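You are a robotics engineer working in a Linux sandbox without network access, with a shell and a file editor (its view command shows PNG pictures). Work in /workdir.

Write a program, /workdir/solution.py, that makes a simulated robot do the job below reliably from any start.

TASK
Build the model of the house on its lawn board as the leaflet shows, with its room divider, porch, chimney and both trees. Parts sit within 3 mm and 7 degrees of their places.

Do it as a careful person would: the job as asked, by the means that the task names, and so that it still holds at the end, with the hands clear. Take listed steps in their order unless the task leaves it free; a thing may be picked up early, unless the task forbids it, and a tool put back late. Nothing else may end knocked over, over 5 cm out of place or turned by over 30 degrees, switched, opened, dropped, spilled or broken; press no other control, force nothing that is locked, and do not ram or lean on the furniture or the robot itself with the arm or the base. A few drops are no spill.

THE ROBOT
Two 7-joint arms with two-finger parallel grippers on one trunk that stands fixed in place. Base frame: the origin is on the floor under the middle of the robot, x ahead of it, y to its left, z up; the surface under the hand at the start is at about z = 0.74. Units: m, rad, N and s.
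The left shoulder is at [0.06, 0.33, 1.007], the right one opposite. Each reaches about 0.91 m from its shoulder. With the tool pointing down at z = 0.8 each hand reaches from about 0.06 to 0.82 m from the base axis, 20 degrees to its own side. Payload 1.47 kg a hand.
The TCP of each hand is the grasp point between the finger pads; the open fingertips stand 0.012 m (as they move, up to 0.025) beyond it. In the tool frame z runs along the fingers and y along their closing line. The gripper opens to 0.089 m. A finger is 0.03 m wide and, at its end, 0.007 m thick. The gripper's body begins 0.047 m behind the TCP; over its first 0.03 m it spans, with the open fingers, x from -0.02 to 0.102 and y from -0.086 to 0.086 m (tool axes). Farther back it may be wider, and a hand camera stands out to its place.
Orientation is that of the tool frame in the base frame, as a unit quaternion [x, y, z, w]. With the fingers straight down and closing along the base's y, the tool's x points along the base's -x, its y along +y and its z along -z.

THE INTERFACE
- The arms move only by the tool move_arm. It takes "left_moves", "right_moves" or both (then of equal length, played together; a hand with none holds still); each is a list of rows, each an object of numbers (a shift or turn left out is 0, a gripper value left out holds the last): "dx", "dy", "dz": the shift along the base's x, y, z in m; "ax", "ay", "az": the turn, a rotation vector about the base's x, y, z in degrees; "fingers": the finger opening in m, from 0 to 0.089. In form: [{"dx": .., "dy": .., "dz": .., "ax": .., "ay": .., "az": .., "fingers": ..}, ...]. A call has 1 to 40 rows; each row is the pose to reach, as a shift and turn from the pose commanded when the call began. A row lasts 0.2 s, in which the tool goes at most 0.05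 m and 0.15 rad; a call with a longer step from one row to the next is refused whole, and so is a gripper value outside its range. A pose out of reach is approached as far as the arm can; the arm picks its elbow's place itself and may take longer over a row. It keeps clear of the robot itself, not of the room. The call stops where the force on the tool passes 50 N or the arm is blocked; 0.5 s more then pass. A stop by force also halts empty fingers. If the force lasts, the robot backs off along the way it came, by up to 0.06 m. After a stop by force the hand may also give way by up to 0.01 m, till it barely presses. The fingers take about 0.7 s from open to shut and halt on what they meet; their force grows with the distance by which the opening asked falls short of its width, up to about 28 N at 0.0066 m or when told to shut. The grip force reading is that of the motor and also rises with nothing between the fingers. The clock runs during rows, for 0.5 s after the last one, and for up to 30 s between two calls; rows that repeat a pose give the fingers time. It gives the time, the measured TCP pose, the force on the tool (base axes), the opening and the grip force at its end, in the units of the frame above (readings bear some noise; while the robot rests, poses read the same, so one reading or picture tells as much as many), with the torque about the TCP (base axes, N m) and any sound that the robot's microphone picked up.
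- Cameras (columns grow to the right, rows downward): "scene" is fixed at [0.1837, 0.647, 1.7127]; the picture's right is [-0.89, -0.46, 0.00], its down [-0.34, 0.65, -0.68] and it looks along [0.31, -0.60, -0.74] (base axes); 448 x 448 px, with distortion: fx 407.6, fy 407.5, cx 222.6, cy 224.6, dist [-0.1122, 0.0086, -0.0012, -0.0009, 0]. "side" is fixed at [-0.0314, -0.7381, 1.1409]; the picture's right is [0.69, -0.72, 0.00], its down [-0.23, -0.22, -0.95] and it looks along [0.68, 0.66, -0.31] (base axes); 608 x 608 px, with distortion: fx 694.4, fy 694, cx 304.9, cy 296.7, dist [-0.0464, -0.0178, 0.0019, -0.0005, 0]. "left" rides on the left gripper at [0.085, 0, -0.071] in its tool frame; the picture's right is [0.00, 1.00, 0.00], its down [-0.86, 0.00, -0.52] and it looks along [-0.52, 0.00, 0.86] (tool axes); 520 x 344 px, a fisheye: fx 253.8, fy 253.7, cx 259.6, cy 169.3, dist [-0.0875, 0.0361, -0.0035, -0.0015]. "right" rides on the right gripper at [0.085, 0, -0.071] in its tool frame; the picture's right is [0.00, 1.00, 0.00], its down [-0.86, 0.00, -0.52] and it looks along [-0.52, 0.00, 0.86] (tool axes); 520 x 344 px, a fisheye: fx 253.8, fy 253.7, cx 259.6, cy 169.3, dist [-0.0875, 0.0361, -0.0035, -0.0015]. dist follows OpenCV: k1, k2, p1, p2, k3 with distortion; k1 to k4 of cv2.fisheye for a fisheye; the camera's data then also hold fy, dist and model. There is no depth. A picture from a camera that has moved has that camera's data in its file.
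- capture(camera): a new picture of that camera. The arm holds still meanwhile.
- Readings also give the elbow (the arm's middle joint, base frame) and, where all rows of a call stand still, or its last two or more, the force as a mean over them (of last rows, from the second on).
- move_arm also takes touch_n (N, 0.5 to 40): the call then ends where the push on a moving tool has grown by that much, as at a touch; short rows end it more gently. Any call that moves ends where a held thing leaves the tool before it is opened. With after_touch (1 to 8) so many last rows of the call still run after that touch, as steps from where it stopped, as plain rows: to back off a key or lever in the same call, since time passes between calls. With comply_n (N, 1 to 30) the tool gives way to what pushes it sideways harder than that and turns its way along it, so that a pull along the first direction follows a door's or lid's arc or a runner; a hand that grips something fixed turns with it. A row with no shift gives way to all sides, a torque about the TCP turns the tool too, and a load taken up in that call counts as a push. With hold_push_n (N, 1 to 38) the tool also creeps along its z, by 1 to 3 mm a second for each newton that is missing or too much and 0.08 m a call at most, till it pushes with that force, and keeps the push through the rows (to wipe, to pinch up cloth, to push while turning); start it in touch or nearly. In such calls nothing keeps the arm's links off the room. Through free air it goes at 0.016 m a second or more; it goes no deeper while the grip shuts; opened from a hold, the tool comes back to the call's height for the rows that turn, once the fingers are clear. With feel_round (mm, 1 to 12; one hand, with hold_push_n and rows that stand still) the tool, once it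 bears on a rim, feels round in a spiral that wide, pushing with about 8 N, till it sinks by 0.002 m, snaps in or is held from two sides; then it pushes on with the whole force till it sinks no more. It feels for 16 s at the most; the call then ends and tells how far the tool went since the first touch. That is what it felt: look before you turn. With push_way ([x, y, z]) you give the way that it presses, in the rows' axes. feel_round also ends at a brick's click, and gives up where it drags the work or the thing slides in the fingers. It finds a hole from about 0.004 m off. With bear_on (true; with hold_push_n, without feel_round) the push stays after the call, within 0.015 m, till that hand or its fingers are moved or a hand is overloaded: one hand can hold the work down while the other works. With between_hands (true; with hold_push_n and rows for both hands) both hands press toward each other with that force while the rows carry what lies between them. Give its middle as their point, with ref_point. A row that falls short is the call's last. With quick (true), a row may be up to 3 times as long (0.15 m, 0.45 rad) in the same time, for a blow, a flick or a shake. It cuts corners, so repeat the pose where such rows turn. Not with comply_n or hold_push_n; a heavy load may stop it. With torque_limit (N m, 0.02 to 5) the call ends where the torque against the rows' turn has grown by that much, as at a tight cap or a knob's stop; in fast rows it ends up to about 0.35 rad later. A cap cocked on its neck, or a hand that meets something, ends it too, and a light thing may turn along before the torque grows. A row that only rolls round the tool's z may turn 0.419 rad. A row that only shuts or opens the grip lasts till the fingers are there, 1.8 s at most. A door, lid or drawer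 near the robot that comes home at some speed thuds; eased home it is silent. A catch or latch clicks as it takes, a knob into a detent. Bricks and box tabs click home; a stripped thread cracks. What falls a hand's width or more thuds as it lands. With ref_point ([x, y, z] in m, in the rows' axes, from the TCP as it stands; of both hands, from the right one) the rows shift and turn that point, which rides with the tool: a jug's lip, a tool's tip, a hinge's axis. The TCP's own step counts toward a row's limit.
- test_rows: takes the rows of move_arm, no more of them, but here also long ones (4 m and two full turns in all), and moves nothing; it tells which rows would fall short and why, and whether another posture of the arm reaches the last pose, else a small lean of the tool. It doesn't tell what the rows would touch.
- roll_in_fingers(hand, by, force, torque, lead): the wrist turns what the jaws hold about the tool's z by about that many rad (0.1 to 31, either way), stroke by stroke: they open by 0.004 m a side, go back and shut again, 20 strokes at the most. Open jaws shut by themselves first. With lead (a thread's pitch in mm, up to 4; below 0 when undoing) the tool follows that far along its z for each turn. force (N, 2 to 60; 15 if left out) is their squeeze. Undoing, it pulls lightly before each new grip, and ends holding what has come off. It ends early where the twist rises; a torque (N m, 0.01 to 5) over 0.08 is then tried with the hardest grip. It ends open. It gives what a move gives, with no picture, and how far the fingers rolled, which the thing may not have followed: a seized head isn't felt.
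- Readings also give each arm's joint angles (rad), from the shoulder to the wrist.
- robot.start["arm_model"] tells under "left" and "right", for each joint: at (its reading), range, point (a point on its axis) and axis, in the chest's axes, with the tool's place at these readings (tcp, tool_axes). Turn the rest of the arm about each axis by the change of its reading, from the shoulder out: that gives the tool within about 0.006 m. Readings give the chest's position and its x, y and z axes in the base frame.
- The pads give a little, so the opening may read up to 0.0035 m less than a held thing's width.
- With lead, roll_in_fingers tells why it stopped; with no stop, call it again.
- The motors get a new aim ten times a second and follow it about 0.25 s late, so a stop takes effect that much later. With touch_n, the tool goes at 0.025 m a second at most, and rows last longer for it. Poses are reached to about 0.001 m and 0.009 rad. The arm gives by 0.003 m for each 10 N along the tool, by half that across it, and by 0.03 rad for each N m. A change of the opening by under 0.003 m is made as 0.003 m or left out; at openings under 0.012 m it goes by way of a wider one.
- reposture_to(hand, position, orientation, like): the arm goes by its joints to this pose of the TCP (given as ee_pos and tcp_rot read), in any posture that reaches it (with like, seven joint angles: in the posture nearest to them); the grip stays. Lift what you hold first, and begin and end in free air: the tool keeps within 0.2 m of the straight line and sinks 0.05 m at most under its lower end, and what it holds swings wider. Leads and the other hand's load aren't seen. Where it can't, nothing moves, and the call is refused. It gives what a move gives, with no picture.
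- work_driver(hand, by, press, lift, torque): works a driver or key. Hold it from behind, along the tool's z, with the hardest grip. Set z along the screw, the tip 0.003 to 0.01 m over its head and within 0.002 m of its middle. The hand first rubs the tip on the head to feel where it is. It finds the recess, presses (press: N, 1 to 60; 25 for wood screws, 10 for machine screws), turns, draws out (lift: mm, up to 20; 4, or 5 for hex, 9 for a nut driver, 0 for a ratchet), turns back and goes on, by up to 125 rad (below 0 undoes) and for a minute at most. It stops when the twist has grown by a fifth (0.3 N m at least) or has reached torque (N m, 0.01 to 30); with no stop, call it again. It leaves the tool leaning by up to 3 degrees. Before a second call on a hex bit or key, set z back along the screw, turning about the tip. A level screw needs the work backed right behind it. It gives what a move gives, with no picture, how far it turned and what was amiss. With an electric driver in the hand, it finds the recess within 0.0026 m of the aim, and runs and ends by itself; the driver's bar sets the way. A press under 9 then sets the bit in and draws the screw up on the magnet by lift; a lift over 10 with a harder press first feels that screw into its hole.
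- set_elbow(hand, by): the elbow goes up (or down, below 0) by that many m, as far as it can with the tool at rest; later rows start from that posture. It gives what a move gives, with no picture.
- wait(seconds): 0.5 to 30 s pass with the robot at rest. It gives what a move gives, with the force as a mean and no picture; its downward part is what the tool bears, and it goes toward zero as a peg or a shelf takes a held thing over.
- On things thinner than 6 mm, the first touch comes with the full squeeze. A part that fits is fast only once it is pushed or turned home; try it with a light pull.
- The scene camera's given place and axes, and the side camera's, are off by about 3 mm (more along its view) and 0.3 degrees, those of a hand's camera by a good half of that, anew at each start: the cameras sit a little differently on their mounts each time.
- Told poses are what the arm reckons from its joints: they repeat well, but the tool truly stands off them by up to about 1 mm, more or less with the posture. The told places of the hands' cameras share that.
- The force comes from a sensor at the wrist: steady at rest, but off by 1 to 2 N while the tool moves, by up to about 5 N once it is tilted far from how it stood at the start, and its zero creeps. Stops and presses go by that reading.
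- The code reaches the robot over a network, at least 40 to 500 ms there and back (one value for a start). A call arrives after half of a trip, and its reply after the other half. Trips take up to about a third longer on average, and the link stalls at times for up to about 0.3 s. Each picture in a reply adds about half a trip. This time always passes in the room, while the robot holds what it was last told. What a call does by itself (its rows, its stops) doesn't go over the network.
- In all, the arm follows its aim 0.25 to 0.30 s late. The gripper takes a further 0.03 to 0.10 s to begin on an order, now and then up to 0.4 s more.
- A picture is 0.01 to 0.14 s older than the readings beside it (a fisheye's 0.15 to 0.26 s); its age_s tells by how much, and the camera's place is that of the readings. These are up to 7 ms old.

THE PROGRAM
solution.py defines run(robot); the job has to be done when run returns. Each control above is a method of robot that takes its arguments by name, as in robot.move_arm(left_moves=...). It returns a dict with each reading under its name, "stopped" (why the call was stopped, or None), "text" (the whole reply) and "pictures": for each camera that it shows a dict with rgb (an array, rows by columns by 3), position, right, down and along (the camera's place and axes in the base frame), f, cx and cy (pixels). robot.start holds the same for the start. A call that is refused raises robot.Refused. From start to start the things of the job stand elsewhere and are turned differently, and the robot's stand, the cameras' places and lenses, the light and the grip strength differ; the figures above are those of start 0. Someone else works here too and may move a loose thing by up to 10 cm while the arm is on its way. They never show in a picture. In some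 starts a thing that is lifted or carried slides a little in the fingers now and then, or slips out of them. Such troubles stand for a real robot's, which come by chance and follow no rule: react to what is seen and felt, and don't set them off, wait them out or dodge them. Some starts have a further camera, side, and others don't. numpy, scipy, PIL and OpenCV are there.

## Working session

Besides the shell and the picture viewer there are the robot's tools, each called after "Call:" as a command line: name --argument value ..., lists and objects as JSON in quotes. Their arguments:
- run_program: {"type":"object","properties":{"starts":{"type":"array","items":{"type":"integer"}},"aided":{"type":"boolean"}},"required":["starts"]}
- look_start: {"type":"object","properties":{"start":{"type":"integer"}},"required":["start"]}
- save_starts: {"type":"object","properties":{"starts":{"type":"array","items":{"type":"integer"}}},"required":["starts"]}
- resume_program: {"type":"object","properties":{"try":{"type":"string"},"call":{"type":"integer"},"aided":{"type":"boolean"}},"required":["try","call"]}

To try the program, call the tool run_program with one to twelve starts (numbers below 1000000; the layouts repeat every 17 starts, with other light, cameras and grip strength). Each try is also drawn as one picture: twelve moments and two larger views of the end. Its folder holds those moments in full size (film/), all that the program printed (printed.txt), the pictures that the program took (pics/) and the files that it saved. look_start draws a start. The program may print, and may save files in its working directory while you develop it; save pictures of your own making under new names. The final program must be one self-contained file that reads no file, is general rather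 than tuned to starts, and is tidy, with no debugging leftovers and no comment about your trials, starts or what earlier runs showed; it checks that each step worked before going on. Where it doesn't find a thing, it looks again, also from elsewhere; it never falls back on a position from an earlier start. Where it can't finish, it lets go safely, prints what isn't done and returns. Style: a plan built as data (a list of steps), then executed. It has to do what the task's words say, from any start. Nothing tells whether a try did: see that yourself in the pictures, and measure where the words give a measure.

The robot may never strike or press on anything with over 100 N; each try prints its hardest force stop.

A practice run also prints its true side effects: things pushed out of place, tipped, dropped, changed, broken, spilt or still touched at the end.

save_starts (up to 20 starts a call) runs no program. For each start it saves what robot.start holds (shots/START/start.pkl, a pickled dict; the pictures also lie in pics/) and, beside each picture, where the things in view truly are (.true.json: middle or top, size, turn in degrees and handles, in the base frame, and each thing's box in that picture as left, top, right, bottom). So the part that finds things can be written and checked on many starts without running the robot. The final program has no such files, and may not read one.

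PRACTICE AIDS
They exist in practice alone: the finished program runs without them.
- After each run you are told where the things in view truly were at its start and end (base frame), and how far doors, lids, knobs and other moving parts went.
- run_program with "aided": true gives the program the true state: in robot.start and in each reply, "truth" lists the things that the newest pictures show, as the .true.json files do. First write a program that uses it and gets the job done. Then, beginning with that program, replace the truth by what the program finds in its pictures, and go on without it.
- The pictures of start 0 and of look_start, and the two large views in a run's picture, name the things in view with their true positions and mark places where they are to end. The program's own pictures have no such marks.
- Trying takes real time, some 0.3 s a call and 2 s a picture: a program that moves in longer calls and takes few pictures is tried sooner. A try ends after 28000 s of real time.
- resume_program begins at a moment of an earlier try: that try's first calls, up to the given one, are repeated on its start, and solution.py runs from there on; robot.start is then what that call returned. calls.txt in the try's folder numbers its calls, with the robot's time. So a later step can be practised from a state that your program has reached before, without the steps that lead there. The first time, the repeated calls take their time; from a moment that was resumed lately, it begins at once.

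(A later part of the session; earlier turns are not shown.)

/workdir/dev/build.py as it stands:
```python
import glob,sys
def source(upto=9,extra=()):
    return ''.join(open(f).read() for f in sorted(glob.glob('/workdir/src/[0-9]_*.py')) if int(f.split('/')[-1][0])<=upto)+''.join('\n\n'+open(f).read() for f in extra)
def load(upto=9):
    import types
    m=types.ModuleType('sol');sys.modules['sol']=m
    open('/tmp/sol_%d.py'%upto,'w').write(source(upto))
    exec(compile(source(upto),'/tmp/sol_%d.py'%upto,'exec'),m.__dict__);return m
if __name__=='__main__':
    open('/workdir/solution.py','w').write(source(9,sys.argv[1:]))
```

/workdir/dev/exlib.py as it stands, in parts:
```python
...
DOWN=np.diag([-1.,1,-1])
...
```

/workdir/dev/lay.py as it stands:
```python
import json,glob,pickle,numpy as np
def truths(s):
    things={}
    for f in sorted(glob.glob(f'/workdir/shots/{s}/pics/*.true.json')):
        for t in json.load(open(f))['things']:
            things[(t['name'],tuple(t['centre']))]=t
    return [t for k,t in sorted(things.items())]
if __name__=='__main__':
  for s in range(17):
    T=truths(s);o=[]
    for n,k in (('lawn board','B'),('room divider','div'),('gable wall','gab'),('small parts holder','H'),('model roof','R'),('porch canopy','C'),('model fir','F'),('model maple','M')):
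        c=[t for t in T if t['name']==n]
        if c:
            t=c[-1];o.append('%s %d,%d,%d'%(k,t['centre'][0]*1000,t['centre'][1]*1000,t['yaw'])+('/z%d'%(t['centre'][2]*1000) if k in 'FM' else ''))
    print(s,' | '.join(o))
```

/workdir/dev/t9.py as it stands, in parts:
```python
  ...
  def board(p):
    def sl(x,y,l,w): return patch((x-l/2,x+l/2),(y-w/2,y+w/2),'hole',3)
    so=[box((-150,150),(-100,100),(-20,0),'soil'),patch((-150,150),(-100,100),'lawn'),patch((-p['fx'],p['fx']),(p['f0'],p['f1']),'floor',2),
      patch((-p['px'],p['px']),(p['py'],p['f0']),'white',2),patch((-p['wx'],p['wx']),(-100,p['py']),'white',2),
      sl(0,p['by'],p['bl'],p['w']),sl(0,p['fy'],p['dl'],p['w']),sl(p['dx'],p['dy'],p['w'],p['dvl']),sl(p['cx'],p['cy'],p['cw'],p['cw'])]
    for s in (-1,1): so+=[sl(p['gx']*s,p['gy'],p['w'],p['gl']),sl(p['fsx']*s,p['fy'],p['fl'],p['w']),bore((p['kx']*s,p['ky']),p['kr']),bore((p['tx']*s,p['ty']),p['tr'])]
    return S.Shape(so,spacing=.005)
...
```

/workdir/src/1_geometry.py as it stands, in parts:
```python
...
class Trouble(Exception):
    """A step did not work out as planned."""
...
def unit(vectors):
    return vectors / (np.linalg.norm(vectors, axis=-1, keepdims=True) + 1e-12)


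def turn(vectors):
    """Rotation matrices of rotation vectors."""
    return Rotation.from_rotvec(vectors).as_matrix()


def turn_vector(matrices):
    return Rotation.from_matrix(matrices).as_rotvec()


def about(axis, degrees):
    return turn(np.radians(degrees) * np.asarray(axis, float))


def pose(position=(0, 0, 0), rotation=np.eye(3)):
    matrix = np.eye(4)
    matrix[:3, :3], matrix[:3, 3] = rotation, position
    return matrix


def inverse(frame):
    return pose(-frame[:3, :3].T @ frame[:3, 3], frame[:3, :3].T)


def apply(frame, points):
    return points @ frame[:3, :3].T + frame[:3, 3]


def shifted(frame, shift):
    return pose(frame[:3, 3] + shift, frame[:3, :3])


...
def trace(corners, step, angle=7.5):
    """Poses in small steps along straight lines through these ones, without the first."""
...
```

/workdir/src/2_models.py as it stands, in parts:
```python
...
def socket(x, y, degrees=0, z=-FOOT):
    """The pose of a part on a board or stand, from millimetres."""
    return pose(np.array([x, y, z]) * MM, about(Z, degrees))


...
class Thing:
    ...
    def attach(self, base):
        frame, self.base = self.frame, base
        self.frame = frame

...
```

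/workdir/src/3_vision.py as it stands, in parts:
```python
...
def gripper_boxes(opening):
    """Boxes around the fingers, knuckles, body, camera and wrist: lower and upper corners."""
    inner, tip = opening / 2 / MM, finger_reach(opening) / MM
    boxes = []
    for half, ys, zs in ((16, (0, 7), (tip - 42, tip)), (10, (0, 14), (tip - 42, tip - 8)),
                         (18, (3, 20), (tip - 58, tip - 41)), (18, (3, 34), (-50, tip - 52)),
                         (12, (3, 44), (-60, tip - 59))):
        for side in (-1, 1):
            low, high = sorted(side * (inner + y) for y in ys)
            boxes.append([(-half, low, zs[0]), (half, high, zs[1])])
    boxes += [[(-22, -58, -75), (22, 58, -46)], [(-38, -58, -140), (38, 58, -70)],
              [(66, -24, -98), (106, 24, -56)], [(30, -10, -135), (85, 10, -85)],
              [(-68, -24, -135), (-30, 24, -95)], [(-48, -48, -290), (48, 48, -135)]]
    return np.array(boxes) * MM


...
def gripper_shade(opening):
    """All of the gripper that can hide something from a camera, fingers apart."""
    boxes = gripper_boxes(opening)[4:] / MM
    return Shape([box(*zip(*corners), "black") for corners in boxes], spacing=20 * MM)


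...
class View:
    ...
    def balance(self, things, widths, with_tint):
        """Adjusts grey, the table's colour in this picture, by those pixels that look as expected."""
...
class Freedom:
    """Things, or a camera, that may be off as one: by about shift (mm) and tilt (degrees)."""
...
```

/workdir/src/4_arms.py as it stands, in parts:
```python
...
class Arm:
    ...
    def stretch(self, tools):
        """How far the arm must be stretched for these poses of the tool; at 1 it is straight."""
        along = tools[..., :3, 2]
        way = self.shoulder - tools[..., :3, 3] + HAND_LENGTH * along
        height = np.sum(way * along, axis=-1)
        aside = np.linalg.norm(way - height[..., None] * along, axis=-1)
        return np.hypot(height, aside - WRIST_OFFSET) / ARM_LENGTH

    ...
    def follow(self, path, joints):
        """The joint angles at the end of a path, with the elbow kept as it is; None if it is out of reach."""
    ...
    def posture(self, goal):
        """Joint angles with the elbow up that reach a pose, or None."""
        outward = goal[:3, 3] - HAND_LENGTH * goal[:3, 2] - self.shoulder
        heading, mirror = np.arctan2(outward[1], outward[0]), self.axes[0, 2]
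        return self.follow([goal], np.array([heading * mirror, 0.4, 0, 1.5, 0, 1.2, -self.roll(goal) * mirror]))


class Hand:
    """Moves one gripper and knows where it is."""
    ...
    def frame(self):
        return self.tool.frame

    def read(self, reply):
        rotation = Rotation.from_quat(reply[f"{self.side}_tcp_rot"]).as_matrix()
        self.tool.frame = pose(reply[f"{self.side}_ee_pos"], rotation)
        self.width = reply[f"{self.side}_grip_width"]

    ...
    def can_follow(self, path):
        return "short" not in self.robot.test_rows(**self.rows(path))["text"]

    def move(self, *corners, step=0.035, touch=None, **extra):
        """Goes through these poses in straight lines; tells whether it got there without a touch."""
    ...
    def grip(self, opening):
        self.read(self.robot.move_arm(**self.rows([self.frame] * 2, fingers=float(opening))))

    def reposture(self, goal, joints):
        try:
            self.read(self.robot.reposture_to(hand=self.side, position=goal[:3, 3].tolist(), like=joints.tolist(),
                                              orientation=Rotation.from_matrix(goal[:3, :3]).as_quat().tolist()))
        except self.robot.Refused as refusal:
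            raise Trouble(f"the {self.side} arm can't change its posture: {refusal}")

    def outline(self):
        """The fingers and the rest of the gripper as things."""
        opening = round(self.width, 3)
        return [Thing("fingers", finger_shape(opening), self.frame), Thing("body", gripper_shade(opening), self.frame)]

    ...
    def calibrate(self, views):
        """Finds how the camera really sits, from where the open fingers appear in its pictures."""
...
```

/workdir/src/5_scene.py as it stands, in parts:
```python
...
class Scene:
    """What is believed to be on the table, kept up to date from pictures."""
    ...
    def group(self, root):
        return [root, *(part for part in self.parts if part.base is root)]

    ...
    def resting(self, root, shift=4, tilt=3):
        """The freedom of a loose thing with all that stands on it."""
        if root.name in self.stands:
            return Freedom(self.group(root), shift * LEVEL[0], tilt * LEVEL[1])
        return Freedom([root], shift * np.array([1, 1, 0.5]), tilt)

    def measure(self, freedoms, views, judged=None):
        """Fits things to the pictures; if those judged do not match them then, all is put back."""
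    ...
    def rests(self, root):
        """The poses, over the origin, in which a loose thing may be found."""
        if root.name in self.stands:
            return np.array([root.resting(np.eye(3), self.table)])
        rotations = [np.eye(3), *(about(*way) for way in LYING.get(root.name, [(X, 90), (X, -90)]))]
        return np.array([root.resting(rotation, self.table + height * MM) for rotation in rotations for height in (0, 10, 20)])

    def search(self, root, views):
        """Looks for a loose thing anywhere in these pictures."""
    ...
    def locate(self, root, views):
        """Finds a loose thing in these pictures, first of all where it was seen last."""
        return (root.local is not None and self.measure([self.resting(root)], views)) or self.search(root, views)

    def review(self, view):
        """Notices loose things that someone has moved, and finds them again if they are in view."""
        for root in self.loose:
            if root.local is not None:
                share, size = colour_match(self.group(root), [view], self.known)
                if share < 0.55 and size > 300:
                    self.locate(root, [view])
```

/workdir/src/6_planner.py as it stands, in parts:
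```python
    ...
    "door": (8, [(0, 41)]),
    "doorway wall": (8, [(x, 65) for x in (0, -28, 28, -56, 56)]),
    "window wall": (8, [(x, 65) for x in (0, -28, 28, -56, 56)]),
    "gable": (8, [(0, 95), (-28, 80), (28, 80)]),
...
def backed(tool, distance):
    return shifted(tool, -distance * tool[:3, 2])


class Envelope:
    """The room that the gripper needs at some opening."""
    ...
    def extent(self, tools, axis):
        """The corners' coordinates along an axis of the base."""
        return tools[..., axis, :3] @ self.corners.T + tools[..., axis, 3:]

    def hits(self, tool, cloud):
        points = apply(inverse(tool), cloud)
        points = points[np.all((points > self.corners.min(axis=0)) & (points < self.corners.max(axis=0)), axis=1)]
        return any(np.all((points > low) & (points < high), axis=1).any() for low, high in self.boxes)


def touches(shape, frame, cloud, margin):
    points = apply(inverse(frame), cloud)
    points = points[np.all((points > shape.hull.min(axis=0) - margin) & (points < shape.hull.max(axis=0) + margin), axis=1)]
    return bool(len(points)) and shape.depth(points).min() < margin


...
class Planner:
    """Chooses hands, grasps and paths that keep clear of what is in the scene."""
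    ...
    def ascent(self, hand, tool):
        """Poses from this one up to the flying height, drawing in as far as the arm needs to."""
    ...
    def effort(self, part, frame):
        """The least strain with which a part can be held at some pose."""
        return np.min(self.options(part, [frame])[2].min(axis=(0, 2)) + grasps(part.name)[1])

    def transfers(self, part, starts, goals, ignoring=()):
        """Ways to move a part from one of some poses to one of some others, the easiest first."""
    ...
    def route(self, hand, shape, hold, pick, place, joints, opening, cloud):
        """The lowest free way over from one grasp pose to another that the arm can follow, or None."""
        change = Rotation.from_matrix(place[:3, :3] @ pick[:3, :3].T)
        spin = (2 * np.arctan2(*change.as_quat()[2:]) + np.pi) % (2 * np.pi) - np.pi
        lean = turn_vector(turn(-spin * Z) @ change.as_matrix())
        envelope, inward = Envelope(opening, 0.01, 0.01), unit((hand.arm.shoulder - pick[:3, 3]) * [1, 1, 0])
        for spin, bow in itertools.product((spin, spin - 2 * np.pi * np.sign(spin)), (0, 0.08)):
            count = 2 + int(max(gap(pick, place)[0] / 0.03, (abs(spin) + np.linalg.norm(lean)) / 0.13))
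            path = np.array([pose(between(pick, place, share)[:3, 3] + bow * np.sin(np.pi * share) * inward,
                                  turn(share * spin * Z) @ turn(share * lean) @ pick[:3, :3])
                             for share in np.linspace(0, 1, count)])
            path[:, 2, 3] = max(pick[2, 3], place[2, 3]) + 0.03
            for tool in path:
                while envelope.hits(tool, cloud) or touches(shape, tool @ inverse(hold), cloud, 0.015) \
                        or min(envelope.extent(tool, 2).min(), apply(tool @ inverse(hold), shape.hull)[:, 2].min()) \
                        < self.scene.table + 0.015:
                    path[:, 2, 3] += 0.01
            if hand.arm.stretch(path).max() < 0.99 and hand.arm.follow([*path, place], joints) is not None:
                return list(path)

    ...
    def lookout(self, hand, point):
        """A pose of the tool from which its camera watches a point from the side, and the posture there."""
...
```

```bash
cd /workdir; cat > src/7_job.py <<'E'


# ---------------------------------------------------------------------------- the job

@dataclass
class Seat:
    """Where a part goes, and how it is brought there."""
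    place: np.ndarray           # its pose on the board or stand
    gates: tuple = (12,)        # heights over that, in mm, at which the aim is checked
    aside: tuple = (0, 0)       # how far, in mm, it keeps from its neighbours on the way down


PLAN = [
    ("survey",),
    ("draw_near", "rack", "divider"),
    ("build", "divider", Seat(socket(-35, 25, 90))),
    ("build", "door", Seat(socket(0, -26))),
    ("build", "doorway wall", Seat(socket(0, -26), (72, 48, 12), (0, -2.5))),
    ("draw_near", "board", "doorway wall"),
    ("build", "window wall", Seat(socket(0, 76), (72, 12), (0, 2.5))),
    ("build", "gable", Seat(socket(81, 25, 90), (79, 12), (2.5, 0))),
    ("build", "gable", Seat(socket(-81, 25, 90), (79, 12), (-2.5, 0))),
    ("push_back", "rack"),
    ("build", "column", Seat(socket(-28, -54))),
    ("build", "column", Seat(socket(28, -54))),
    ("build", "canopy", Seat(socket(0, -54, 90, 48), (23, 11), (0, -2))),
    ("build", "roof", Seat(socket(0, 25, 0, 54.5))),
    ("build", "chimney", Seat(socket(50, 53), (109, 12))),
    ("push_back", "board"),
    ("build", "maple", Seat(socket(122, -55))),
    ("build", "fir", Seat(socket(-122, -55))),
    ("inspect",),
]
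SURVEY = [(0.42, 0.38, 30), (0.62, 0.36, 25), (0.62, 0.10, 0), (0.42, 0.10, 0)]     # x, outward, heading
NUDGES = [(0, 0), (0, 0), (1, 0), (-1, 0), (0, 1), (0, -1), (2, 0), (-2, 0)]        # mm, while seeking a slot
ATTEMPTS = 6


class Job:
    """Carries out the steps of the plan."""

    def __init__(self, robot):
        self.hands = [Hand(robot, side) for side in HANDS]
        self.scene = Scene()
        self.planner = Planner(self.scene, self.hands)
        self.board = self.scene.stands["board"]
        self.area, self.built, self.pulls = None, {}, {}

    # ------------------------------------------------------------------ getting about

    def other(self, hand):
        return self.hands[hand is self.hands[0]]

    def fly(self, hand, goal, joints=None):
        """Takes a hand up, and over to a pose at the flying height."""
        rise = self.planner.ascent(hand, hand.frame)[1:]
        if rise:
            hand.move(*rise, step=0.045)
        joints = hand.arm.posture(goal) if joints is None else joints
        hand.reposture(goal, joints)

    def rest(self, hand):
        rotation = about(Z, -70 * hand.outward) @ about(Y, -25) @ DOWN
        goal = pose((0.3, 0.5 * hand.outward, self.scene.table + FLYING_HEIGHT + 0.02), rotation)
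        if gap(hand.frame, goal)[0] > 0.01:
            self.fly(hand, goal)

    def watch(self, worker, tool):
        """Brings the other hand to where it sees the worker set a part down; gives the hands that can look."""
        watcher, room = self.other(worker), Envelope(WIDE_OPEN, 0.04, 0.04)
        body = gripper_shade(WIDE_OPEN).cloud
        cloud = np.vstack([self.scene.cloud(), apply(worker.frame, body), apply(tool, body)])
        for goal, _ in self.planner.lookout(watcher, tool[:3, 3] + 0.03 * tool[:3, 2]):
            if not any(room.hits(each, cloud) for each in trace([watcher.frame, goal], 0.05)) \
                    and watcher.can_follow([goal]):
                watcher.move(goal, step=0.045, fingers=WIDE_OPEN)
                return [worker, watcher]
        return [worker]

    # ------------------------------------------------------------------ looking

    def look(self, hand, with_tint=False):
        view = hand.look()
        view.table, view.grippers = self.scene.table, [thing for each in self.hands for thing in each.outline()]
        view.balance(self.scene.known, (0.25, 0.1, 0.05) if with_tint else (0.06, 0.06), with_tint)
        return view

    def sweep(self, hand, with_tint=False):
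        """Pictures of one half of the table."""
        self.rest(self.other(hand))
        views = []
        for x, outward, heading in SURVEY:
            tool = pose((x, outward * hand.outward, self.scene.table + FLYING_HEIGHT + 0.02),
                        about(Z, heading * hand.outward) @ DOWN)
            if not views:
                self.fly(hand, tool)
            hand.move(tool, step=0.045, fingers=WIDE_OPEN)
            views.append(self.look(hand, with_tint))
        return views

    def survey(self):
        views = []
        for hand in self.hands:
            views += self.sweep(hand, with_tint=True)
            hand.calibrate(views[-len(SURVEY):])
        for root in self.scene.loose:
            self.scene.search(root, views)
        for root in self.scene.loose:
            self.find(root)
        self.scene.table = self.board.frame[2, 3] - BOARD_HEIGHT * MM
        footprint = self.scene.cloud()[:, :2]
        self.area = np.array([footprint.min(axis=0), footprint.max(axis=0)])

    def find(self, root):
        """Makes sure that it is known where a loose thing is."""
        views = []
        for hand in self.hands:
            if root.local is None:
                views += self.sweep(hand)
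                self.scene.search(root, views)
        if root.local is None:
            raise Trouble(f"the {root.name} is nowhere to be seen")

    def sight(self, hands, part, base):
        """Measures a part, held or standing, and the board or stand under it, in the same pictures."""
        views = [self.look(hand) for hand in hands]
        hand, scene = hands[0], self.scene

        def freedoms(scale):
            if part.base is hand.tool:
                flat = part.name not in ROUND
                loose = Freedom([part], scale * np.array([2, 0.3, 2]), scale * np.array([0.5 if flat else 2, 3, 0.5 if flat else 2]),
                                hand.frame[:3, :3], hand.frame[:3, 3] + 0.012 * hand.frame[:3, 2])
            else:
                loose = Freedom([part], scale, 2 * scale, pivot=part.frame[:3, 3])
            return [loose, *(Freedom([view], 1.5, 0.3, pivot=view.origin) for view in views[1:]),
                    *([scene.resting(base, 3, 2)] if base else [])]

        judged = [[part], *([scene.group(base)] if base else [])]
        if scene.measure(freedoms(1), views, judged):
            return
        if base and not scene.locate(base, views):
            base.local = None
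            raise Trouble(f"the {base.name} is not where it was")
        if not scene.measure(freedoms(3), views, judged):
            raise Trouble(f"the {part.name} is not where it should be")

    # ------------------------------------------------------------------ handling one part

    def take(self, part, plan):
        """Looks at a part from above and from close by, and pinches it."""
        hand, root = plan.hand, part.base or part
        width, opening = jaw(part.name)
        self.rest(self.other(hand))
        self.fly(hand, plan.descent[0], plan.joints)
        for path in (None, plan.descent):
            if path:
                hand.move(*path, fingers=opening)
            view = self.look(hand)
            self.scene.review(view)
            if not self.scene.locate(root, [view]):
                root.local = None
                raise Trouble("it is not where it was")
            if gap(part.frame @ plan.hold, plan.start @ plan.hold)[0] > 0.008 or part.error(plan.start)[1] > 8:
                raise Trouble("it has moved")
        if part.base:
            self.scene.measure([Freedom([part], 0.5, 1.5, pivot=part.frame[:3, 3]), self.scene.resting(root, 2, 1)], [view])
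        tool = part.frame @ plan.hold
        if not hand.can_follow([tool, *plan.route[::4], plan.route[-1], plan.goal @ plan.hold]):
            raise Trouble("the arm can't follow the path")
        hand.move(backed(tool, STAND_OFF - 0.01))
        if not hand.move(tool, step=0.005, touch=5):
            raise Trouble("the fingers met something")
        hand.grip(0)
        if not -0.004 < hand.width - width < 0.002:
            raise Trouble(f"the fingers closed on {hand.width / MM:.1f} mm")
        error = inverse(hand.frame) @ part.frame @ plan.hold
        part.base = hand.tool
        part.local = pose(error[:3, 3] * [1, 0, 1], turn(turn_vector(error[:3, :3]) * Y)) @ inverse(plan.hold)

    def carry(self, plan):
        hand = plan.hand
        hand.shift(0.015 * Z, step=0.005)
        hand.move(*plan.route, step=0.032)

    def steer(self, hand, part, goal):
        """Brings the held part to a pose near by, as exactly as the arm allows."""
        hand.move(goal @ inverse(part.local), step=0.01)
        for _ in range(3):
            error = goal[:3, 3] - part.frame[:3, 3]
            if np.linalg.norm(error[:2]) < 0.35 * MM:
                break
            hand.shift(error)

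    def insert(self, hand, part, base, place, seat):
        """Lowers the held part through its gates into its seat, and lets go of it there."""
        def goal(height, aside=(0, 0)):
            return shifted(base.frame @ place, base.frame[:3, :3] @ np.r_[aside, height] * MM)

        def height():
            return (part.frame[2, 3] - goal(0)[2, 3]) / MM

        hands = self.watch(hand, goal(0) @ inverse(part.local))
        self.sight(hands, part, base)
        for gate in seat.gates:
            for nudge in NUDGES:
                self.steer(hand, part, goal(height(), np.add(seat.aside, nudge)))
                passed = hand.shift((gate - height()) * MM * Z, step=0.005, touch=5)
                if not passed:
                    hand.shift(0.008 * Z)
                self.sight(hands, part, base)
                if passed:
                    break
            else:
                raise Trouble("something is in its way")
        for nudge in NUDGES:
            self.steer(hand, part, goal(seat.gates[-1], np.multiply(seat.aside, 0.1) + nudge))
            hand.shift(-(height() + 2) * MM * Z, step=1.5 * MM, touch=7)
            if 1.2 < height() < FOOT - 3:
                hand.shift(-(height() + 3) * MM * Z, step=1.5 * MM, touch=12)
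            self.sight(hands, part, base)
            if height() < 1.5:
                break
            hand.shift((seat.gates[-1] - height() + 2) * MM * Z, step=0.005)
            self.sight(hands, part, base)
        else:
            raise Trouble("it does not go home")
        self.release(hand, part, base)
        part.local = place
        self.sight(hands, part, base)
        distance, angle = part.error(goal(0))
        if distance > 2.5 * MM or angle > 5:
            raise Trouble(f"it sits {distance / MM:.1f} mm and {angle:.0f} degrees off")

    def lay_down(self, hand, part, goal):
        """Sets the held part on the table."""
        self.sight(self.watch(hand, goal @ inverse(part.local)), part, None)
        hand.move(shifted(goal @ inverse(part.local), 0.012 * Z), step=0.02)
        hand.shift(-0.015 * Z, step=1.5 * MM, touch=4)
        self.release(hand, part, None)
        if not self.scene.locate(part, [self.look(hand)]):
            part.local = None

    def release(self, hand, part, base):
        part.attach(base)
        hand.grip(jaw(part.name)[1])
        hand.move(backed(hand.frame, STAND_OFF), step=0.012)

    def recover(self):
        """Frees the hands after a mishap."""
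        for hand in self.hands:
            for part in self.scene.group(hand.tool)[1:]:
                if hand.width < jaw(part.name)[0] - 0.005:
                    part.base = part.local = None
                else:
                    raise Trouble(f"the {part.name} is still in the hand")
            if hand.width < 0.085 and hand.frame[2, 3] < self.scene.table + 0.2:
                hand.grip(min(hand.width + 0.012, WIDE_OPEN))
                hand.move(backed(hand.frame, 0.03), step=0.012)

    def persist(self, what, action):
        """Tries an action a few times, freeing the hands after each mishap."""
        for _ in range(ATTEMPTS):
            try:
                return action()
            except Trouble as trouble:
                print(f"{what}: {trouble}")
                self.recover()
        raise Trouble(f"the {what} could not be done")

    # ------------------------------------------------------------------ making room

    def lanes(self):
        """Where the board and the rack are drawn and pushed, and the fingers that push them."""
        return [apply(self.scene.stands[name].frame, SHAPES[name].cloud[::3]) + share * unit(pull)
                for name, pull in self.pulls.items() for share in np.linspace(-1, 1, 5) * (np.linalg.norm(pull) + 0.02)]

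    def park(self, part, onward=None):
        """Moves a loose part to a free spot; with onward, to one from which it can be taken there."""
        holder = self.scene.stands["holder"]
        if part.name == "maple" and onward is None:
            for place in TREE_SOCKETS:
                for plan in self.planner.transfers(part, [part.frame], [holder.frame @ place]):
                    return self.bring(part, plan, holder, Seat(place))
        spots = self.planner.spots(part, self.area, self.lanes())
        if onward is not None:
            spots = (plan.start for plan in itertools.islice(self.planner.transfers(part, spots, [onward]), 12))
        for goals in ([spots[:40]] if onward is None else ([spot] for spot in spots)):
            for plan in self.planner.transfers(part, [part.frame], goals):
                self.take(part, plan)
                self.carry(plan)
                return self.lay_down(plan.hand, part, plan.goal)
        raise Trouble(f"there is no place to put the {part.name}")

    def choose(self, part, goal):
        """A way to take a part to a pose, after clearing things away or laying the part anew if need be."""
        near = [other for other in self.scene.loose if other in self.scene.parts and other is not part
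                and other.local is not None and np.linalg.norm(other.middle - part.middle) < 0.15]
        near.sort(key=lambda other: np.linalg.norm(other.middle - part.middle))
        for count in range(len(near) + 1):
            for plan in self.planner.transfers(part, [part.frame], [goal], near[:count]):
                if count == 0:
                    return plan
                self.park(near[count - 1])
                return self.choose(part, goal)
        if part.base is None:
            self.park(part, onward=goal)
            self.find(part)
            for plan in self.planner.transfers(part, [part.frame], [goal]):
                return plan
        raise Trouble("there is no way to take it to its place")

    def bring(self, part, plan, base, seat):
        place = inverse(base.frame) @ plan.goal
        self.take(part, plan)
        self.carry(plan)
        self.insert(plan.hand, part, base, place, seat)

    # ------------------------------------------------------------------ the steps

    def build(self, name, seat):
        part = next(part for part in self.scene.parts if part.name == name and part not in self.built)

        def attempt():
            self.find(self.board)
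            self.find(part.base or part)
            self.bring(part, self.choose(part, self.board.frame @ seat.place), self.board, seat)

        self.persist(name, attempt)
        self.built[part] = seat

    def needed_pull(self, stand):
        """How far the board or the rack must come for the arms to work on all of it at ease."""
        if stand is self.board:
            parts = {part.name: part for part in self.scene.parts if part not in self.built}
            poses = [(parts[name], shifted(stand.frame @ seat.place, seat.gates[0] * MM * Z))
                     for _, name, seat in (step for step in PLAN if step[0] == "build") if name in parts]
        else:
            poses = [(part, shifted(part.frame, 0.03 * Z)) for part in self.scene.group(stand)[1:]]
        for pull in np.arange(0, 0.2, 0.02)[:, None] * -stand.frame[:3, 1] * [1, 1, 0]:
            if all(self.planner.effort(part, shifted(frame, pull)) < 3.5 for part, frame in poses):
                break
        return pull

    def draw_near(self, name, handle):
        """Draws the board or the rack closer by a wall that stands in it, if it is too far away."""
        stand = self.scene.stands[name]
        wall = next(part for part in self.scene.group(stand) if part.name == handle)

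        def attempt():
            self.find(stand)
            pull = self.needed_pull(stand)
            if not pull.any():
                return
            self.pulls[name] = pull
            for part in self.scene.parts:
                if part.base is None and any(touches(stand.shape, shifted(stand.frame, share * (pull + 0.03 * unit(pull))),
                                                     apply(part.frame, part.shape.cloud), 0.012) for share in (0.5, 1)):
                    self.park(part)
            plan, place = self.choose(wall, shifted(wall.frame, pull)), wall.local
            self.take(wall, plan)
            before = wall.frame
            plan.hand.shift(pull, step=0.005, touch=20)
            stand.frame = wall.frame @ inverse(before) @ stand.frame
            self.release(plan.hand, wall, stand)
            wall.local = place
            self.sight([plan.hand], wall, stand)

        self.persist(f"pull on the {name}", attempt)

    def push_back(self, name):
        """Pushes the board or the rack back to where it was drawn from."""
        if np.linalg.norm(self.pulls.get(name, 0)) > 0.03:
            self.persist(f"push on the {name}", lambda: self.shove(self.scene.stands[name], np.linalg.norm(self.pulls[name])))
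        self.pulls.pop(name, None)

    def shove(self, stand, distance):
        """Pushes a board or rack away, with the open fingertips against its near side."""
        self.find(stand)
        way, cloud, envelope = stand.frame[:3, 1], self.scene.cloud(), Envelope(WIDE_OPEN)
        edge = apply(stand.frame, stand.shape.hull[:, 1].min() * Y)
        for lean, flip, hand in itertools.product((0, 15, 30), (180, 0), self.hands):
            tool = pose(edge, stand.frame[:3, :3] @ about(Z, 90) @ about(Y, -lean) @ about(Z, flip) @ DOWN)
            tool = shifted(tool, Z * (self.scene.table + 0.004 - envelope.extent(tool, 2).min()) - 0.035 * way)
            arrival = not envelope.hits(tool, cloud) and self.planner.arrival(hand, tool, envelope, cloud)
            if arrival and hand.arm.follow([shifted(tool, (distance + 0.02) * way)], arrival[0]) is not None:
                break
        else:
            raise Trouble("there is no room for the fingers")
        self.rest(self.other(hand))
        self.fly(hand, arrival[2][0], arrival[1])
        hand.move(*arrival[2], fingers=WIDE_OPEN)
        before = stand.frame
        if not self.scene.locate(stand, [self.look(hand)]) or gap(before, stand.frame)[0] > 0.008:
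            raise Trouble("it has moved")
        if not hand.move(tool, step=0.005, touch=5):
            raise Trouble("the fingers met something")
        hand.shift((distance + 0.019) * way, step=0.005, touch=20)
        stand.frame = shifted(stand.frame, max((hand.frame[:3, 3] - tool[:3, 3]) @ way - 0.019, 0) * way)
        hand.move(shifted(hand.frame, -0.02 * way), shifted(hand.frame, 0.08 * Z - 0.02 * way), step=0.02)
        if not self.scene.locate(stand, [self.look(hand)]):
            stand.local = None

    def inspect(self):
        for hand in self.hands:
            self.rest(hand)


def run(robot):
    job, left = Job(robot), list(PLAN)
    try:
        while left:
            action, *arguments = left[0]
            getattr(job, action)(*arguments)
            left.pop(0)
        print("The house is built.")
    except Trouble as trouble:
        print(f"Stopped, because {trouble}. Not done:", ", ".join(" ".join(step[:2]) for step in left))
E
cat > dev/sim.py <<'E'
# planner-only dry run on the true layouts
import build,pickle,numpy as np,time,sys,types
from lay import truths
np.set_printoptions(precision=3,suppress=True,linewidth=200)
S=build.load(7)
NAMES={'lawn board':'board','room divider':'divider','model fir':'fir','model maple':'maple','porch canopy':'canopy','model roof':'roof','small parts holder':'holder'}
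BOARD={1:(0.68,0.05),9:(0.68,-0.05)}
def setup(s):
    job=S.Job(types.SimpleNamespace(start=pickle.load(open(f'../shots/{s}/start.pkl','rb'))));sc=job.scene
    by={t.name:t for t in sc.loose}
    if s in BOARD: by['board'].frame=S.pose((*BOARD[s],.76),S.about(S.Z,-90))
    for t in truths(s):
        k=NAMES.get(t['name'])
        if not k: continue
        sh=S.SHAPES[k];R=S.about(S.Z,t['yaw']+(90 if k=='canopy' else 0))
        if t['tilt']>45: R=R@S.about(S.Y,101)
        f=S.pose(np.array(t['centre'])-R@sh.middle,R)
        if k=='divider': by['rack'].frame=f@S.pose((0,.088,.008))
        elif k=='fir':
            z=by[k].resting(R,.74+(.01 if t['centre'][2]>.762 else 0))[2,3];f[2,3]=z;by[k].frame=f
        else: by[k].frame=f
    fp=sc.cloud()[:,:2];job.area=np.array([fp.min(0),fp.max(0)])
    return job
def desc(plan):
    h=plan.hand;a,b=plan.start@plan.hold,plan.goal@plan.hold
    t=lambda f:np.degrees(np.arccos(-f[2,2]))
    return '%s t%.0f/%.0f s%.2f/%.2f z%.2f n%d'%(h.side[0],t(a),t(b),h.arm.stretch(a),max(h.arm.stretch(b),h.arm.stretch(plan.route[-1])),plan.route[0][2,3],len(plan.route))
if __name__=='__main__':
  for s in map(int,sys.argv[1:]):
    job=setup(s);out=[]
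    def bring(part,plan,base,seat): out.append(part.name+' '+desc(plan));part.base=base;part.frame=plan.goal
    def take(part,plan): job.plan=plan
    def lay(hand,part,goal): out.append('PARK '+part.name+' '+desc(job.plan)+str(goal[:2,3]));part.frame=goal
    job.bring,job.take,job.carry,job.lay_down,job.recover=bring,take,lambda p:None,lay,lambda:None
    job.release=lambda *a:None;job.sight=lambda *a:None;job.rest=job.fly=lambda *a:None
    S.ATTEMPTS=1
    for h in job.hands:
        def shift(way,h=h,**k):
            out.append('PULL %.2f %s'%(np.linalg.norm(way),desc(job.plan)));st=job.cur;st.frame=S.shifted(st.frame,way);raise StopIteration
        h.shift=shift
    for a,*args in S.PLAN[1:-1]:
        t0=time.time()
        try:
            if a=='draw_near': job.cur=job.scene.stands[args[0]]
            if a=='push_back':
                st=job.scene.stands[args[0]];p=job.pulls.pop(args[0],np.zeros(3))
                if np.linalg.norm(p)>.03: st.frame=S.shifted(st.frame,-p)
            else: getattr(job,a)(*args)
        except StopIteration: pass
        except S.Trouble as e: out.append('FAIL %s %s'%(args[0],e))
        if time.time()-t0>3: out[-1]+=' (%.0fs)'%(time.time()-t0)
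    print(s,' | '.join(out),flush=True)
E
cd dev; timeout 550 python3 sim.py 0 4
```

```text
gable: there is no way to take it to its place
0 PULL 0.02 l t0/0 s0.73/0.70 z0.85 n2 | divider l t0/0 s0.70/0.94 z0.91 n13 | door r t0/0 s0.56/0.87 z0.84 n10 | doorway wall l t0/0 s0.77/0.90 z0.92 n11 | window wall l t30/30 s0.85/0.94 z0.92 n11 | gable l t10/10 s0.91/0.94 z0.94 n13 | FAIL gable the gable could not be done (40s) | column r t0/0 s0.54/0.87 z0.87 n12 | column r t20/20 s0.48/0.70 z0.86 n12 | canopy r t0/0 s0.73/0.84 z0.87 n25 | roof r t10/10 s0.82/0.95 z0.96 n23 | chimney r t10/10 s0.58/0.97 z1.05 n12 | maple r t0/0 s0.52/0.75 z0.86 n12 | fir r t31/70 s0.66/0.74 z0.87 n20
pull on the board: there is no place to put the fir
fir: there is no place to put the fir
4 PARK canopy l t0/0 s0.65/0.55 z0.79 n8[0.489 0.322] | PULL 0.10 l t0/0 s0.86/0.72 z0.85 n5 | divider l t10/10 s0.72/0.94 z0.91 n14 | door r t10/10 s0.62/0.91 z0.87 n10 | doorway wall l t10/10 s0.77/0.93 z0.92 n11 | FAIL board the pull on the board could not be done | window wall l t40/40 s0.85/0.98 z0.94 n11 | gable l t20/20 s0.90/0.94 z0.93 n15 | gable l t30/30 s0.97/0.76 z0.93 n13 (9s) | column r t10/10 s0.55/0.87 z0.86 n12 | column r t20/20 s0.56/0.76 z0.86 n12 | canopy l t0/0 s0.54/0.91 z0.87 n13 | roof r t20/20 s0.92/0.96 z0.93 n12 | chimney r t20/20 s0.58/0.97 z1.05 n12 | maple r t0/0 s0.51/0.82 z0.86 n10 | FAIL fir the fir could not be done
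```

```bash
cd /workdir; python3 - <<'E'
p='src/3_vision.py';s=open(p).read()
s=s.replace('''[(-48, -48, -290), (48, 48, -135)]]''','''[(-48, -48, -200), (48, 48, -135)],
              [(-85, -85, -310), (85, 85, -200)]]''')
s=s.replace("boxes = gripper_boxes(opening)[4:] / MM","boxes = gripper_boxes(opening)[4:-1] / MM")
open(p,'w').write(s)
p='src/6_planner.py';s=open(p).read()
s=s.replace('''            path[:, 2, 3] = max(pick[2, 3], place[2, 3]) + 0.03
            for tool in path:
                while envelope.hits(tool, cloud) or touches(shape, tool @ inverse(hold), cloud, 0.015) \\
                        or min(envelope.extent(tool, 2).min(), apply(tool @ inverse(hold), shape.hull)[:, 2].min()) \\
                        < self.scene.table + 0.015:
                    path[:, 2, 3] += 0.01
''','''            path[:, 2, 3] += 0.03
            for k, tool in enumerate(path):
                while envelope.hits(tool, cloud) or touches(shape, tool @ inverse(hold), cloud, 0.015) \\
                        or min(envelope.extent(tool, 2).min(), apply(tool @ inverse(hold), shape.hull)[:, 2].min()) \\
                        < self.scene.table + 0.015:
                    tool[2, 3] += 0.01
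                    path[k + 1:k + 2, 2, 3] = np.maximum(path[k + 1:k + 2, 2, 3], tool[2, 3] - 0.02)
            steps = np.abs(np.arange(count)[:, None] - np.arange(count))
            path[:, 2, 3] = np.max(path[:, 2, 3] - 0.012 * np.maximum(steps - 1, 0), axis=1)
''')
s=s.replace('''            for k, tool in enumerate(path):''','''            for tool in path:''').replace('''                    path[k + 1:k + 2, 2, 3] = np.maximum(path[k + 1:k + 2, 2, 3], tool[2, 3] - 0.02)
''','')
open(p,'w').write(s)
p='src/7_job.py';s=open(p).read()
s=s.replace("(np.linalg.norm(pull) + 0.02)]","(np.linalg.norm(pull) + 0.04)]")
s=s.replace("shifted(part.frame, 0.03 * Z)","shifted(part.frame, 0.06 * Z)").replace("< 3.5 for part","< 3 for part")
open(p,'w').write(s)
E
cd dev; cat > t13.py <<'E'
from sim import *
job=setup(4);sc=job.scene;fir=sc.parts[-1];print(fir.frame,job.area)
print(sc.rests(fir)[::3][:,2])
sp=job.planner.spots(fir,job.area,[]);print(len(sp),sp[0])
t=time.time();print([desc(p) for p in S.itertools.islice(job.planner.transfers(fir,[fir.frame],sp[:40]),2)],time.time()-t)
print(job.planner.effort(fir,fir.frame))
E
python3 t13.py
```

```text
[[-0.189 -0.139  0.972  0.515]
 [-0.027  0.99   0.137  0.033]
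 [-0.982  0.    -0.191  0.763]
 [ 0.     0.     0.     1.   ]] [[ 0.449 -0.398]
 [ 0.891  0.377]]
[[ 0.     0.     1.     0.74 ]
 [-0.982  0.    -0.191  0.763]
 [-0.899  0.     0.438  0.744]]
154 [[ 0.095  0.866 -0.491  0.509]
 [ 0.165 -0.5   -0.85   0.022]
 [-0.982  0.    -0.191  0.763]
 [ 0.     0.     0.     1.   ]]
[] 0.033190011978149414
0.38118629902086215
```

```bash
cd /workdir/dev; python3 - <<'E'
import pickle,numpy as np
from lay import truths
f=pickle.load(open('firs.pkl','rb'))
for s in range(6):
    t=[t for t in truths(s) if t['name']=='model fir'][0];z=f[s][:3,2]
    print(s,t['yaw'],t['tilt'],t['size'],round(np.degrees(np.arctan2(z[1],z[0]))),z[2].round(2),f[s][:3,3].round(3),t['centre'])
E
```

```text
0 -34.0 101 [0.034, 0.034, 0.085] -124 -0.19 [ 0.465 -0.099  0.762] [0.441, -0.135, 0.755]
1 -34.0 101 [0.034, 0.034, 0.085] -122 -0.16 [0.532 0.187 0.771] [0.508, 0.151, 0.765]
2 173.0 101 [0.034, 0.034, 0.085] 82 -0.17 [ 0.516 -0.073  0.773] [0.521, -0.03, 0.765]
3 6.0 101 [0.034, 0.034, 0.085] -82 -0.19 [0.456 0.066 0.769] [0.464, 0.025, 0.755]
4 8.0 101 [0.034, 0.034, 0.085] -86 -0.17 [0.555 0.081 0.762] [0.556, 0.039, 0.755]
5 -23.0 101 [0.034, 0.034, 0.085] -113 -0.18 [ 0.57  -0.337  0.761] [0.553, -0.375, 0.755]
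```

```bash
cd /workdir/dev; sed -i "s/(90 if k=='canopy' else 0)/(90 if k=='canopy' else -90 if k=='fir' else 0)/" sim.py; (timeout 570 python3 sim.py 0 1 2 3 4 5 6 7 8 > /tmp/a.txt &  timeout 570 python3 sim.py 9 10 11 12 13 14 15 16 > /tmp/b.txt; wait); cat /tmp/a.txt /tmp/b.txt | sed 's/ z[0-9.]* n[0-9]*//g; s/doorway wall/dw/; s/window wall/ww/; s/column/col/g; s/s0\./s./g; s/\/0\./\/./g'
```

```text
gable: there is no way to take it to its place
0 PULL 0.04 l t0/0 s.73/.67 | divider l t0/0 s.67/.92 | door r t0/0 s.56/.87 | dw l t0/0 s.73/.90 | ww l t30/30 s.82/.94 | gable l t10/10 s.88/.94 | FAIL gable the gable could not be done | col r t0/0 s.54/.87 | col r t20/20 s.48/.70 | canopy r t0/0 s.73/.84 | roof r t10/10 s.82/.93 | chimney r t10/10 s.58/.97 | maple r t0/0 s.52/.75 | fir l t31/70 s.89/.61
pull on the board: there is no place to put the canopy
1 PULL 0.06 l t0/0 s.77/.69 | divider l t10/10 s.70/.89 | door l t0/0 s.91/.90 | dw l t0/0 s.75/.93 | FAIL board the pull on the board could not be done | ww l t40/40 s.81/.98 (7s) | gable l t20/20 s.88/.94 | gable l t10/10 s.95/.90 | col r t10/10 s.57/.91 | col r t20/20 s.58/.81 | PARK fir l t1/1 s.63/.58[0.503 0.452] | canopy l t0/0 s.64/.87 | PARK roof r t0/nan s.95/.93[ 0.723 -0.228] | roof r t20/20 s.76/.98 | chimney r t30/30 s.66/.94 | maple r tnan/nan s.79/.85 | fir l t31/70 s.57/.69
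pull on the board: there is no place to put the canopy
2 divider l t10/10 s.73/.89 | door l t10/10 s.88/.87 | dw l t0/0 s.83/.93 | FAIL board the pull on the board could not be done | ww l t30/30 s.76/.98 (12s) | gable l t20/20 s.88/.94 | gable l t20/20 s.93/.79 | col r t10/10 s.59/.91 | col r t20/20 s.60/.81 | PARK fir l t1/1 s.79/.60[0.542 0.282] | canopy l t0/0 s.79/.87 | roof r t20/20 s.92/.98 | chimney r t30/30 s.79/.94 | maple r t0/0 s.59/.85 | PARK fir l t1/1 s.60/.60[0.502 0.322] | fir l t31/70 s.73/.61
gable: there is no way to take it to its place
3 PULL 0.08 l t0/0 s.82/.71 | divider l t10/10 s.72/.89 | door r t0/0 s.54/.83 | dw l t0/0 s.77/.94 | ww l t30/30 s.81/.97 | gable l t20/20 s.88/.94 | FAIL gable the gable could not be done | col r t0/0 s.52/.83 | col r t20/20 s.46/.66 | maple r t0/0 s.64/.63 | canopy r t0/0 s.60/.80 | roof r t10/10 s.82/.90 | chimney r t10/10 s.56/.94 | maple r t0/0 s.62/.73 | fir r t31/70 s.62/.84
pull on the board: there is no place to put the canopy
4 PARK canopy l t0/0 s.65/.62[0.489 0.122] | PULL 0.12 l t0/0 s.86/.69 | divider l t10/10 s.69/.92 | door r t10/10 s.62/.90 | dw l t10/10 s.74/.93 | FAIL board the pull on the board could not be done | ww l t40/40 s.82/.98 (8s) | gable l t20/20 s.87/.95 | gable l t10/10 s.94/.92 | col r t10/10 s.55/.87 | col r t20/20 s.56/.76 | canopy l t0/0 s.62/.91 | roof r t20/20 s.92/.96 | chimney r t20/20 s.58/.97 | maple r t0/0 s.51/.88 | fir r t31/70 s.76/.89
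pull on the board: there is no way to take it to its place
5 PULL 0.02 l t0/0 s.87/.85 | divider l t10/10 s.80/.89 | door l t10/10 s.87/.87 | dw l t0/0 s.90/.93 | PARK canopy l t0/0 s.82/.63[0.546 0.306] | maple r t0/nan s.83/.74 | FAIL board the pull on the board could not be done | ww l t30/30 s.80/.98 (11s) | gable l t20/20 s.92/.90 | gable l t20/20 s.98/.79 | col r t10/10 s.55/.91 | col r t20/20 s.56/.81 | canopy l t0/0 s.63/.87 | roof r t20/20 s.84/.98 | chimney r t30/30 s.76/.94 | maple r tnan/nan s.73/.85 | fir r t31/70 s.61/.84
6 divider l t10/10 s.58/.89 | door r t0/0 s.50/.83 | dw l t0/0 s.63/.94 | ww r t20/20 s.93/.93 | gable l t20/20 s.81/.94 | gable l t10/10 s.85/.89 | col r t0/0 s.49/.83 | col r t20/20 s.42/.66 | canopy r t20/20 s.79/.68 | roof r t10/10 s.77/.90 | chimney r t10/10 s.54/.94 | maple r t0/0 s.68/.73 | PARK fir r t1/1 s.61/.48[ 0.409 -0.127] | fir r t31/70 s.43/.75 (3s)
fir: there is no place to put the fir
7 divider l t0/0 s.70/.89 | door r t0/0 s.58/.91 | dw l t0/0 s.76/.86 | ww l t20/20 s.80/.95 | gable l t20/20 s.87/.88 | gable l t20/20 s.93/.72 | col r t0/0 s.55/.91 | col r t10/10 s.48/.80 | canopy l t0/0 s.63/.80 | roof r t10/10 s.88/.95 | chimney r t20/20 s.51/.94 | maple r t20/20 s.92/.66 | FAIL fir the fir could not be done
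gable: there is no way to take it to its place
8 divider l t0/0 s.58/.82 | door r t0/0 s.51/.85 | dw l t0/0 s.64/.80 | ww l t0/0 s.71/.94 | gable l t0/0 s.78/.94 | FAIL gable the gable could not be done (17s) | col r t0/0 s.48/.85 | col r t10/10 s.41/.74 | canopy r t0/0 s.60/.83 | roof r t10/10 s.76/.90 | chimney r t10/10 s.51/.94 | maple r t0/0 s.56/.72 | fir r t31/70 s.87/.94
pull on the board: there is no place to put the canopy
9 PULL 0.10 l t0/0 s.85/.71 | divider l t10/10 s.74/.92 | door r t0/0 s.59/.90 | dw l t20/20 s.74/.93 | FAIL board the pull on the board could not be done | ww r t40/40 s.96/.97 | gable l t30/30 s.87/.94 | gable l t10/10 s.94/.92 | col r t0/0 s.58/.89 | col r t20/20 s.51/.73 | PARK fir l t1/1 s.90/.62[0.539 0.17 ] | canopy r t0/0 s.64/.87 | roof r t10/10 s.88/.96 | chimney r t20/20 s.56/.94 | maple r t0/0 s.62/.80 | fir l t31/70 s.50/.60
10 divider l t0/0 s.73/.89 | door r t0/0 s.44/.77 | dw l t10/10 s.76/.92 | ww l t20/20 s.80/.93 | gable l t10/10 s.87/.94 | gable l t20/20 s.93/.76 | col r t0/0 s.43/.76 | col r t20/20 s.36/.59 | canopy r t0/0 s.55/.74 | roof r t0/0 s.77/.87 | chimney r t0/0 s.55/.95 | maple r t0/0 s.60/.66 | PARK fir l t1/1 s.63/.42[0.424 0.368] | fir l t31/70 s.35/.63
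11 divider l t0/0 s.43/.75 | door r t0/0 s.46/.79 | dw l t0/0 s.50/.73 | ww l t10/10 s.56/.92 | gable l t0/0 s.64/.88 | gable l t0/0 s.71/.76 | col r t0/0 s.42/.80 | col r t10/10 s.34/.68 | canopy l t0/0 s.60/.67 | roof r t0/0 s.68/.88 | chimney r t0/0 s.51/.95 | maple r t0/0 s.43/.66 | PARK fir l t1/1 s.50/.63[ 0.346 -0.02 ] | fir r t31/70 s.51/.82
12 PULL 0.06 l t0/0 s.76/.67 | divider l t10/10 s.67/.90 | door r t0/0 s.51/.80 | dw l t10/10 s.74/.94 | ww r t30/30 s.91/.90 | gable l t30/30 s.89/.95 | gable l t20/20 s.95/.83 | col r t0/0 s.51/.79 | col r t20/20 s.44/.64 | canopy l t0/0 s.86/.93 | roof r t0/0 s.83/.90 | chimney r t0/0 s.63/.99 | maple r t20/20 s.88/.60 | PARK fir r t1/1 s.52/.56[ 0.452 -0.107] | fir r t31/70 s.50/.78
gable: there is no way to take it to its place
13 PULL 0.02 l t0/0 s.70/.68 | divider r t10/10 s.89/.83 | door r t0/0 s.55/.80 | dw l t10/10 s.71/.94 | ww r t20/20 s.93/.92 | gable l t30/30 s.83/.94 | FAIL gable the gable could not be done (13s) | col r t0/0 s.56/.79 | col r t10/10 s.52/.69 | canopy r t0/0 s.67/.77 | roof r t0/0 s.85/.90 | chimney r t0/0 s.68/.99 | maple r t0/0 s.62/.71 | PARK fir r t1/1 s.50/.46[ 0.423 -0.211] | fir r t31/70 s.45/.77
pull on the board: there is no way to take it to its place
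ww: there is no way to take it to its place
roof: there is no place to put the roof
14 PULL 0.02 l t0/0 s.71/.69 | divider l t10/10 s.68/.92 | door l t10/10 s.91/.94 | dw l t20/20 s.77/.94 | PARK canopy r t0/0 s.83/.92[ 0.708 -0.146] | FAIL board the pull on the board could not be done | FAIL ww the window wall could not be done | gable l t20/20 s.89/.96 | gable l t10/10 s.95/.92 | col r t20/20 s.58/.92 | col r t20/20 s.62/.87 | canopy r t10/10 s.90/.95 | FAIL roof the roof could not be done | chimney r t30/30 s.81/.99 | maple r t20/20 s.65/.91 | PARK fir r t1/1 s.66/.69[ 0.548 -0.346] | fir r t31/70 s.89/.94/workdir/dev/sim.py:26: RuntimeWarning: invalid value encountered in arccos
  t=lambda f:np.degrees(np.arccos(-f[2,2]))
Traceback (most recent call last):
  File "/workdir/dev/sim.py", line 48, in <module>
    else: getattr(job,a)(*args)
          ~~~~~~~~~~~~~~^^^^^^^
  File "/tmp/sol_7.py", line 1555, in draw_near
    self.persist(f"pull on the {name}", attempt)
    ~~~~~~~~~~~~^^^^^^^^^^^^^^^^^^^^^^^^^^^^^^^^
  File "/tmp/sol_7.py", line 1451, in persist
    return action()
  File "/tmp/sol_7.py", line 1545, in attempt
    self.park(part)
    ~~~~~~~~~^^^^^^
  File "/tmp/sol_7.py", line 1475, in park
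    for plan in self.planner.transfers(part, [part.frame], goals):
                ~~~~~~~~~~~~~~~~~~~~~~^^^^^^^^^^^^^^^^^^^^^^^^^^^
  File "/tmp/sol_7.py", line 1090, in transfers
    frames, tools, costs = zip(*(self.options(part, each) for each in (starts, goals)))
                           ~~~^^^^^^^^^^^^^^^^^^^^^^^^^^^^^^^^^^^^^^^^^^^^^^^^^^^^^^^^^
  File "/tmp/sol_7.py", line 1090, in <genexpr>
    frames, tools, costs = zip(*(self.options(part, each) for each in (starts, goals)))
                                 ~~~~~~~~~~~~^^^^^^^^^^^^
  File "/tmp/sol_7.py", line 1073, in options
    alike = (np.asarray(frames)[:, None] @ part.symmetries()).reshape(-1, 4, 4)
             ~~~~~~~~~~~~~~~~~~~~~~~~~~~~^~~~~~~~~~~~~~~~~~~
ValueError: matmul: Input operand 1 has a mismatch in its core dimension 0, with gufunc signature (n?,k),(k,m?)->(n?,m?) (size 4 is different from 1)
```

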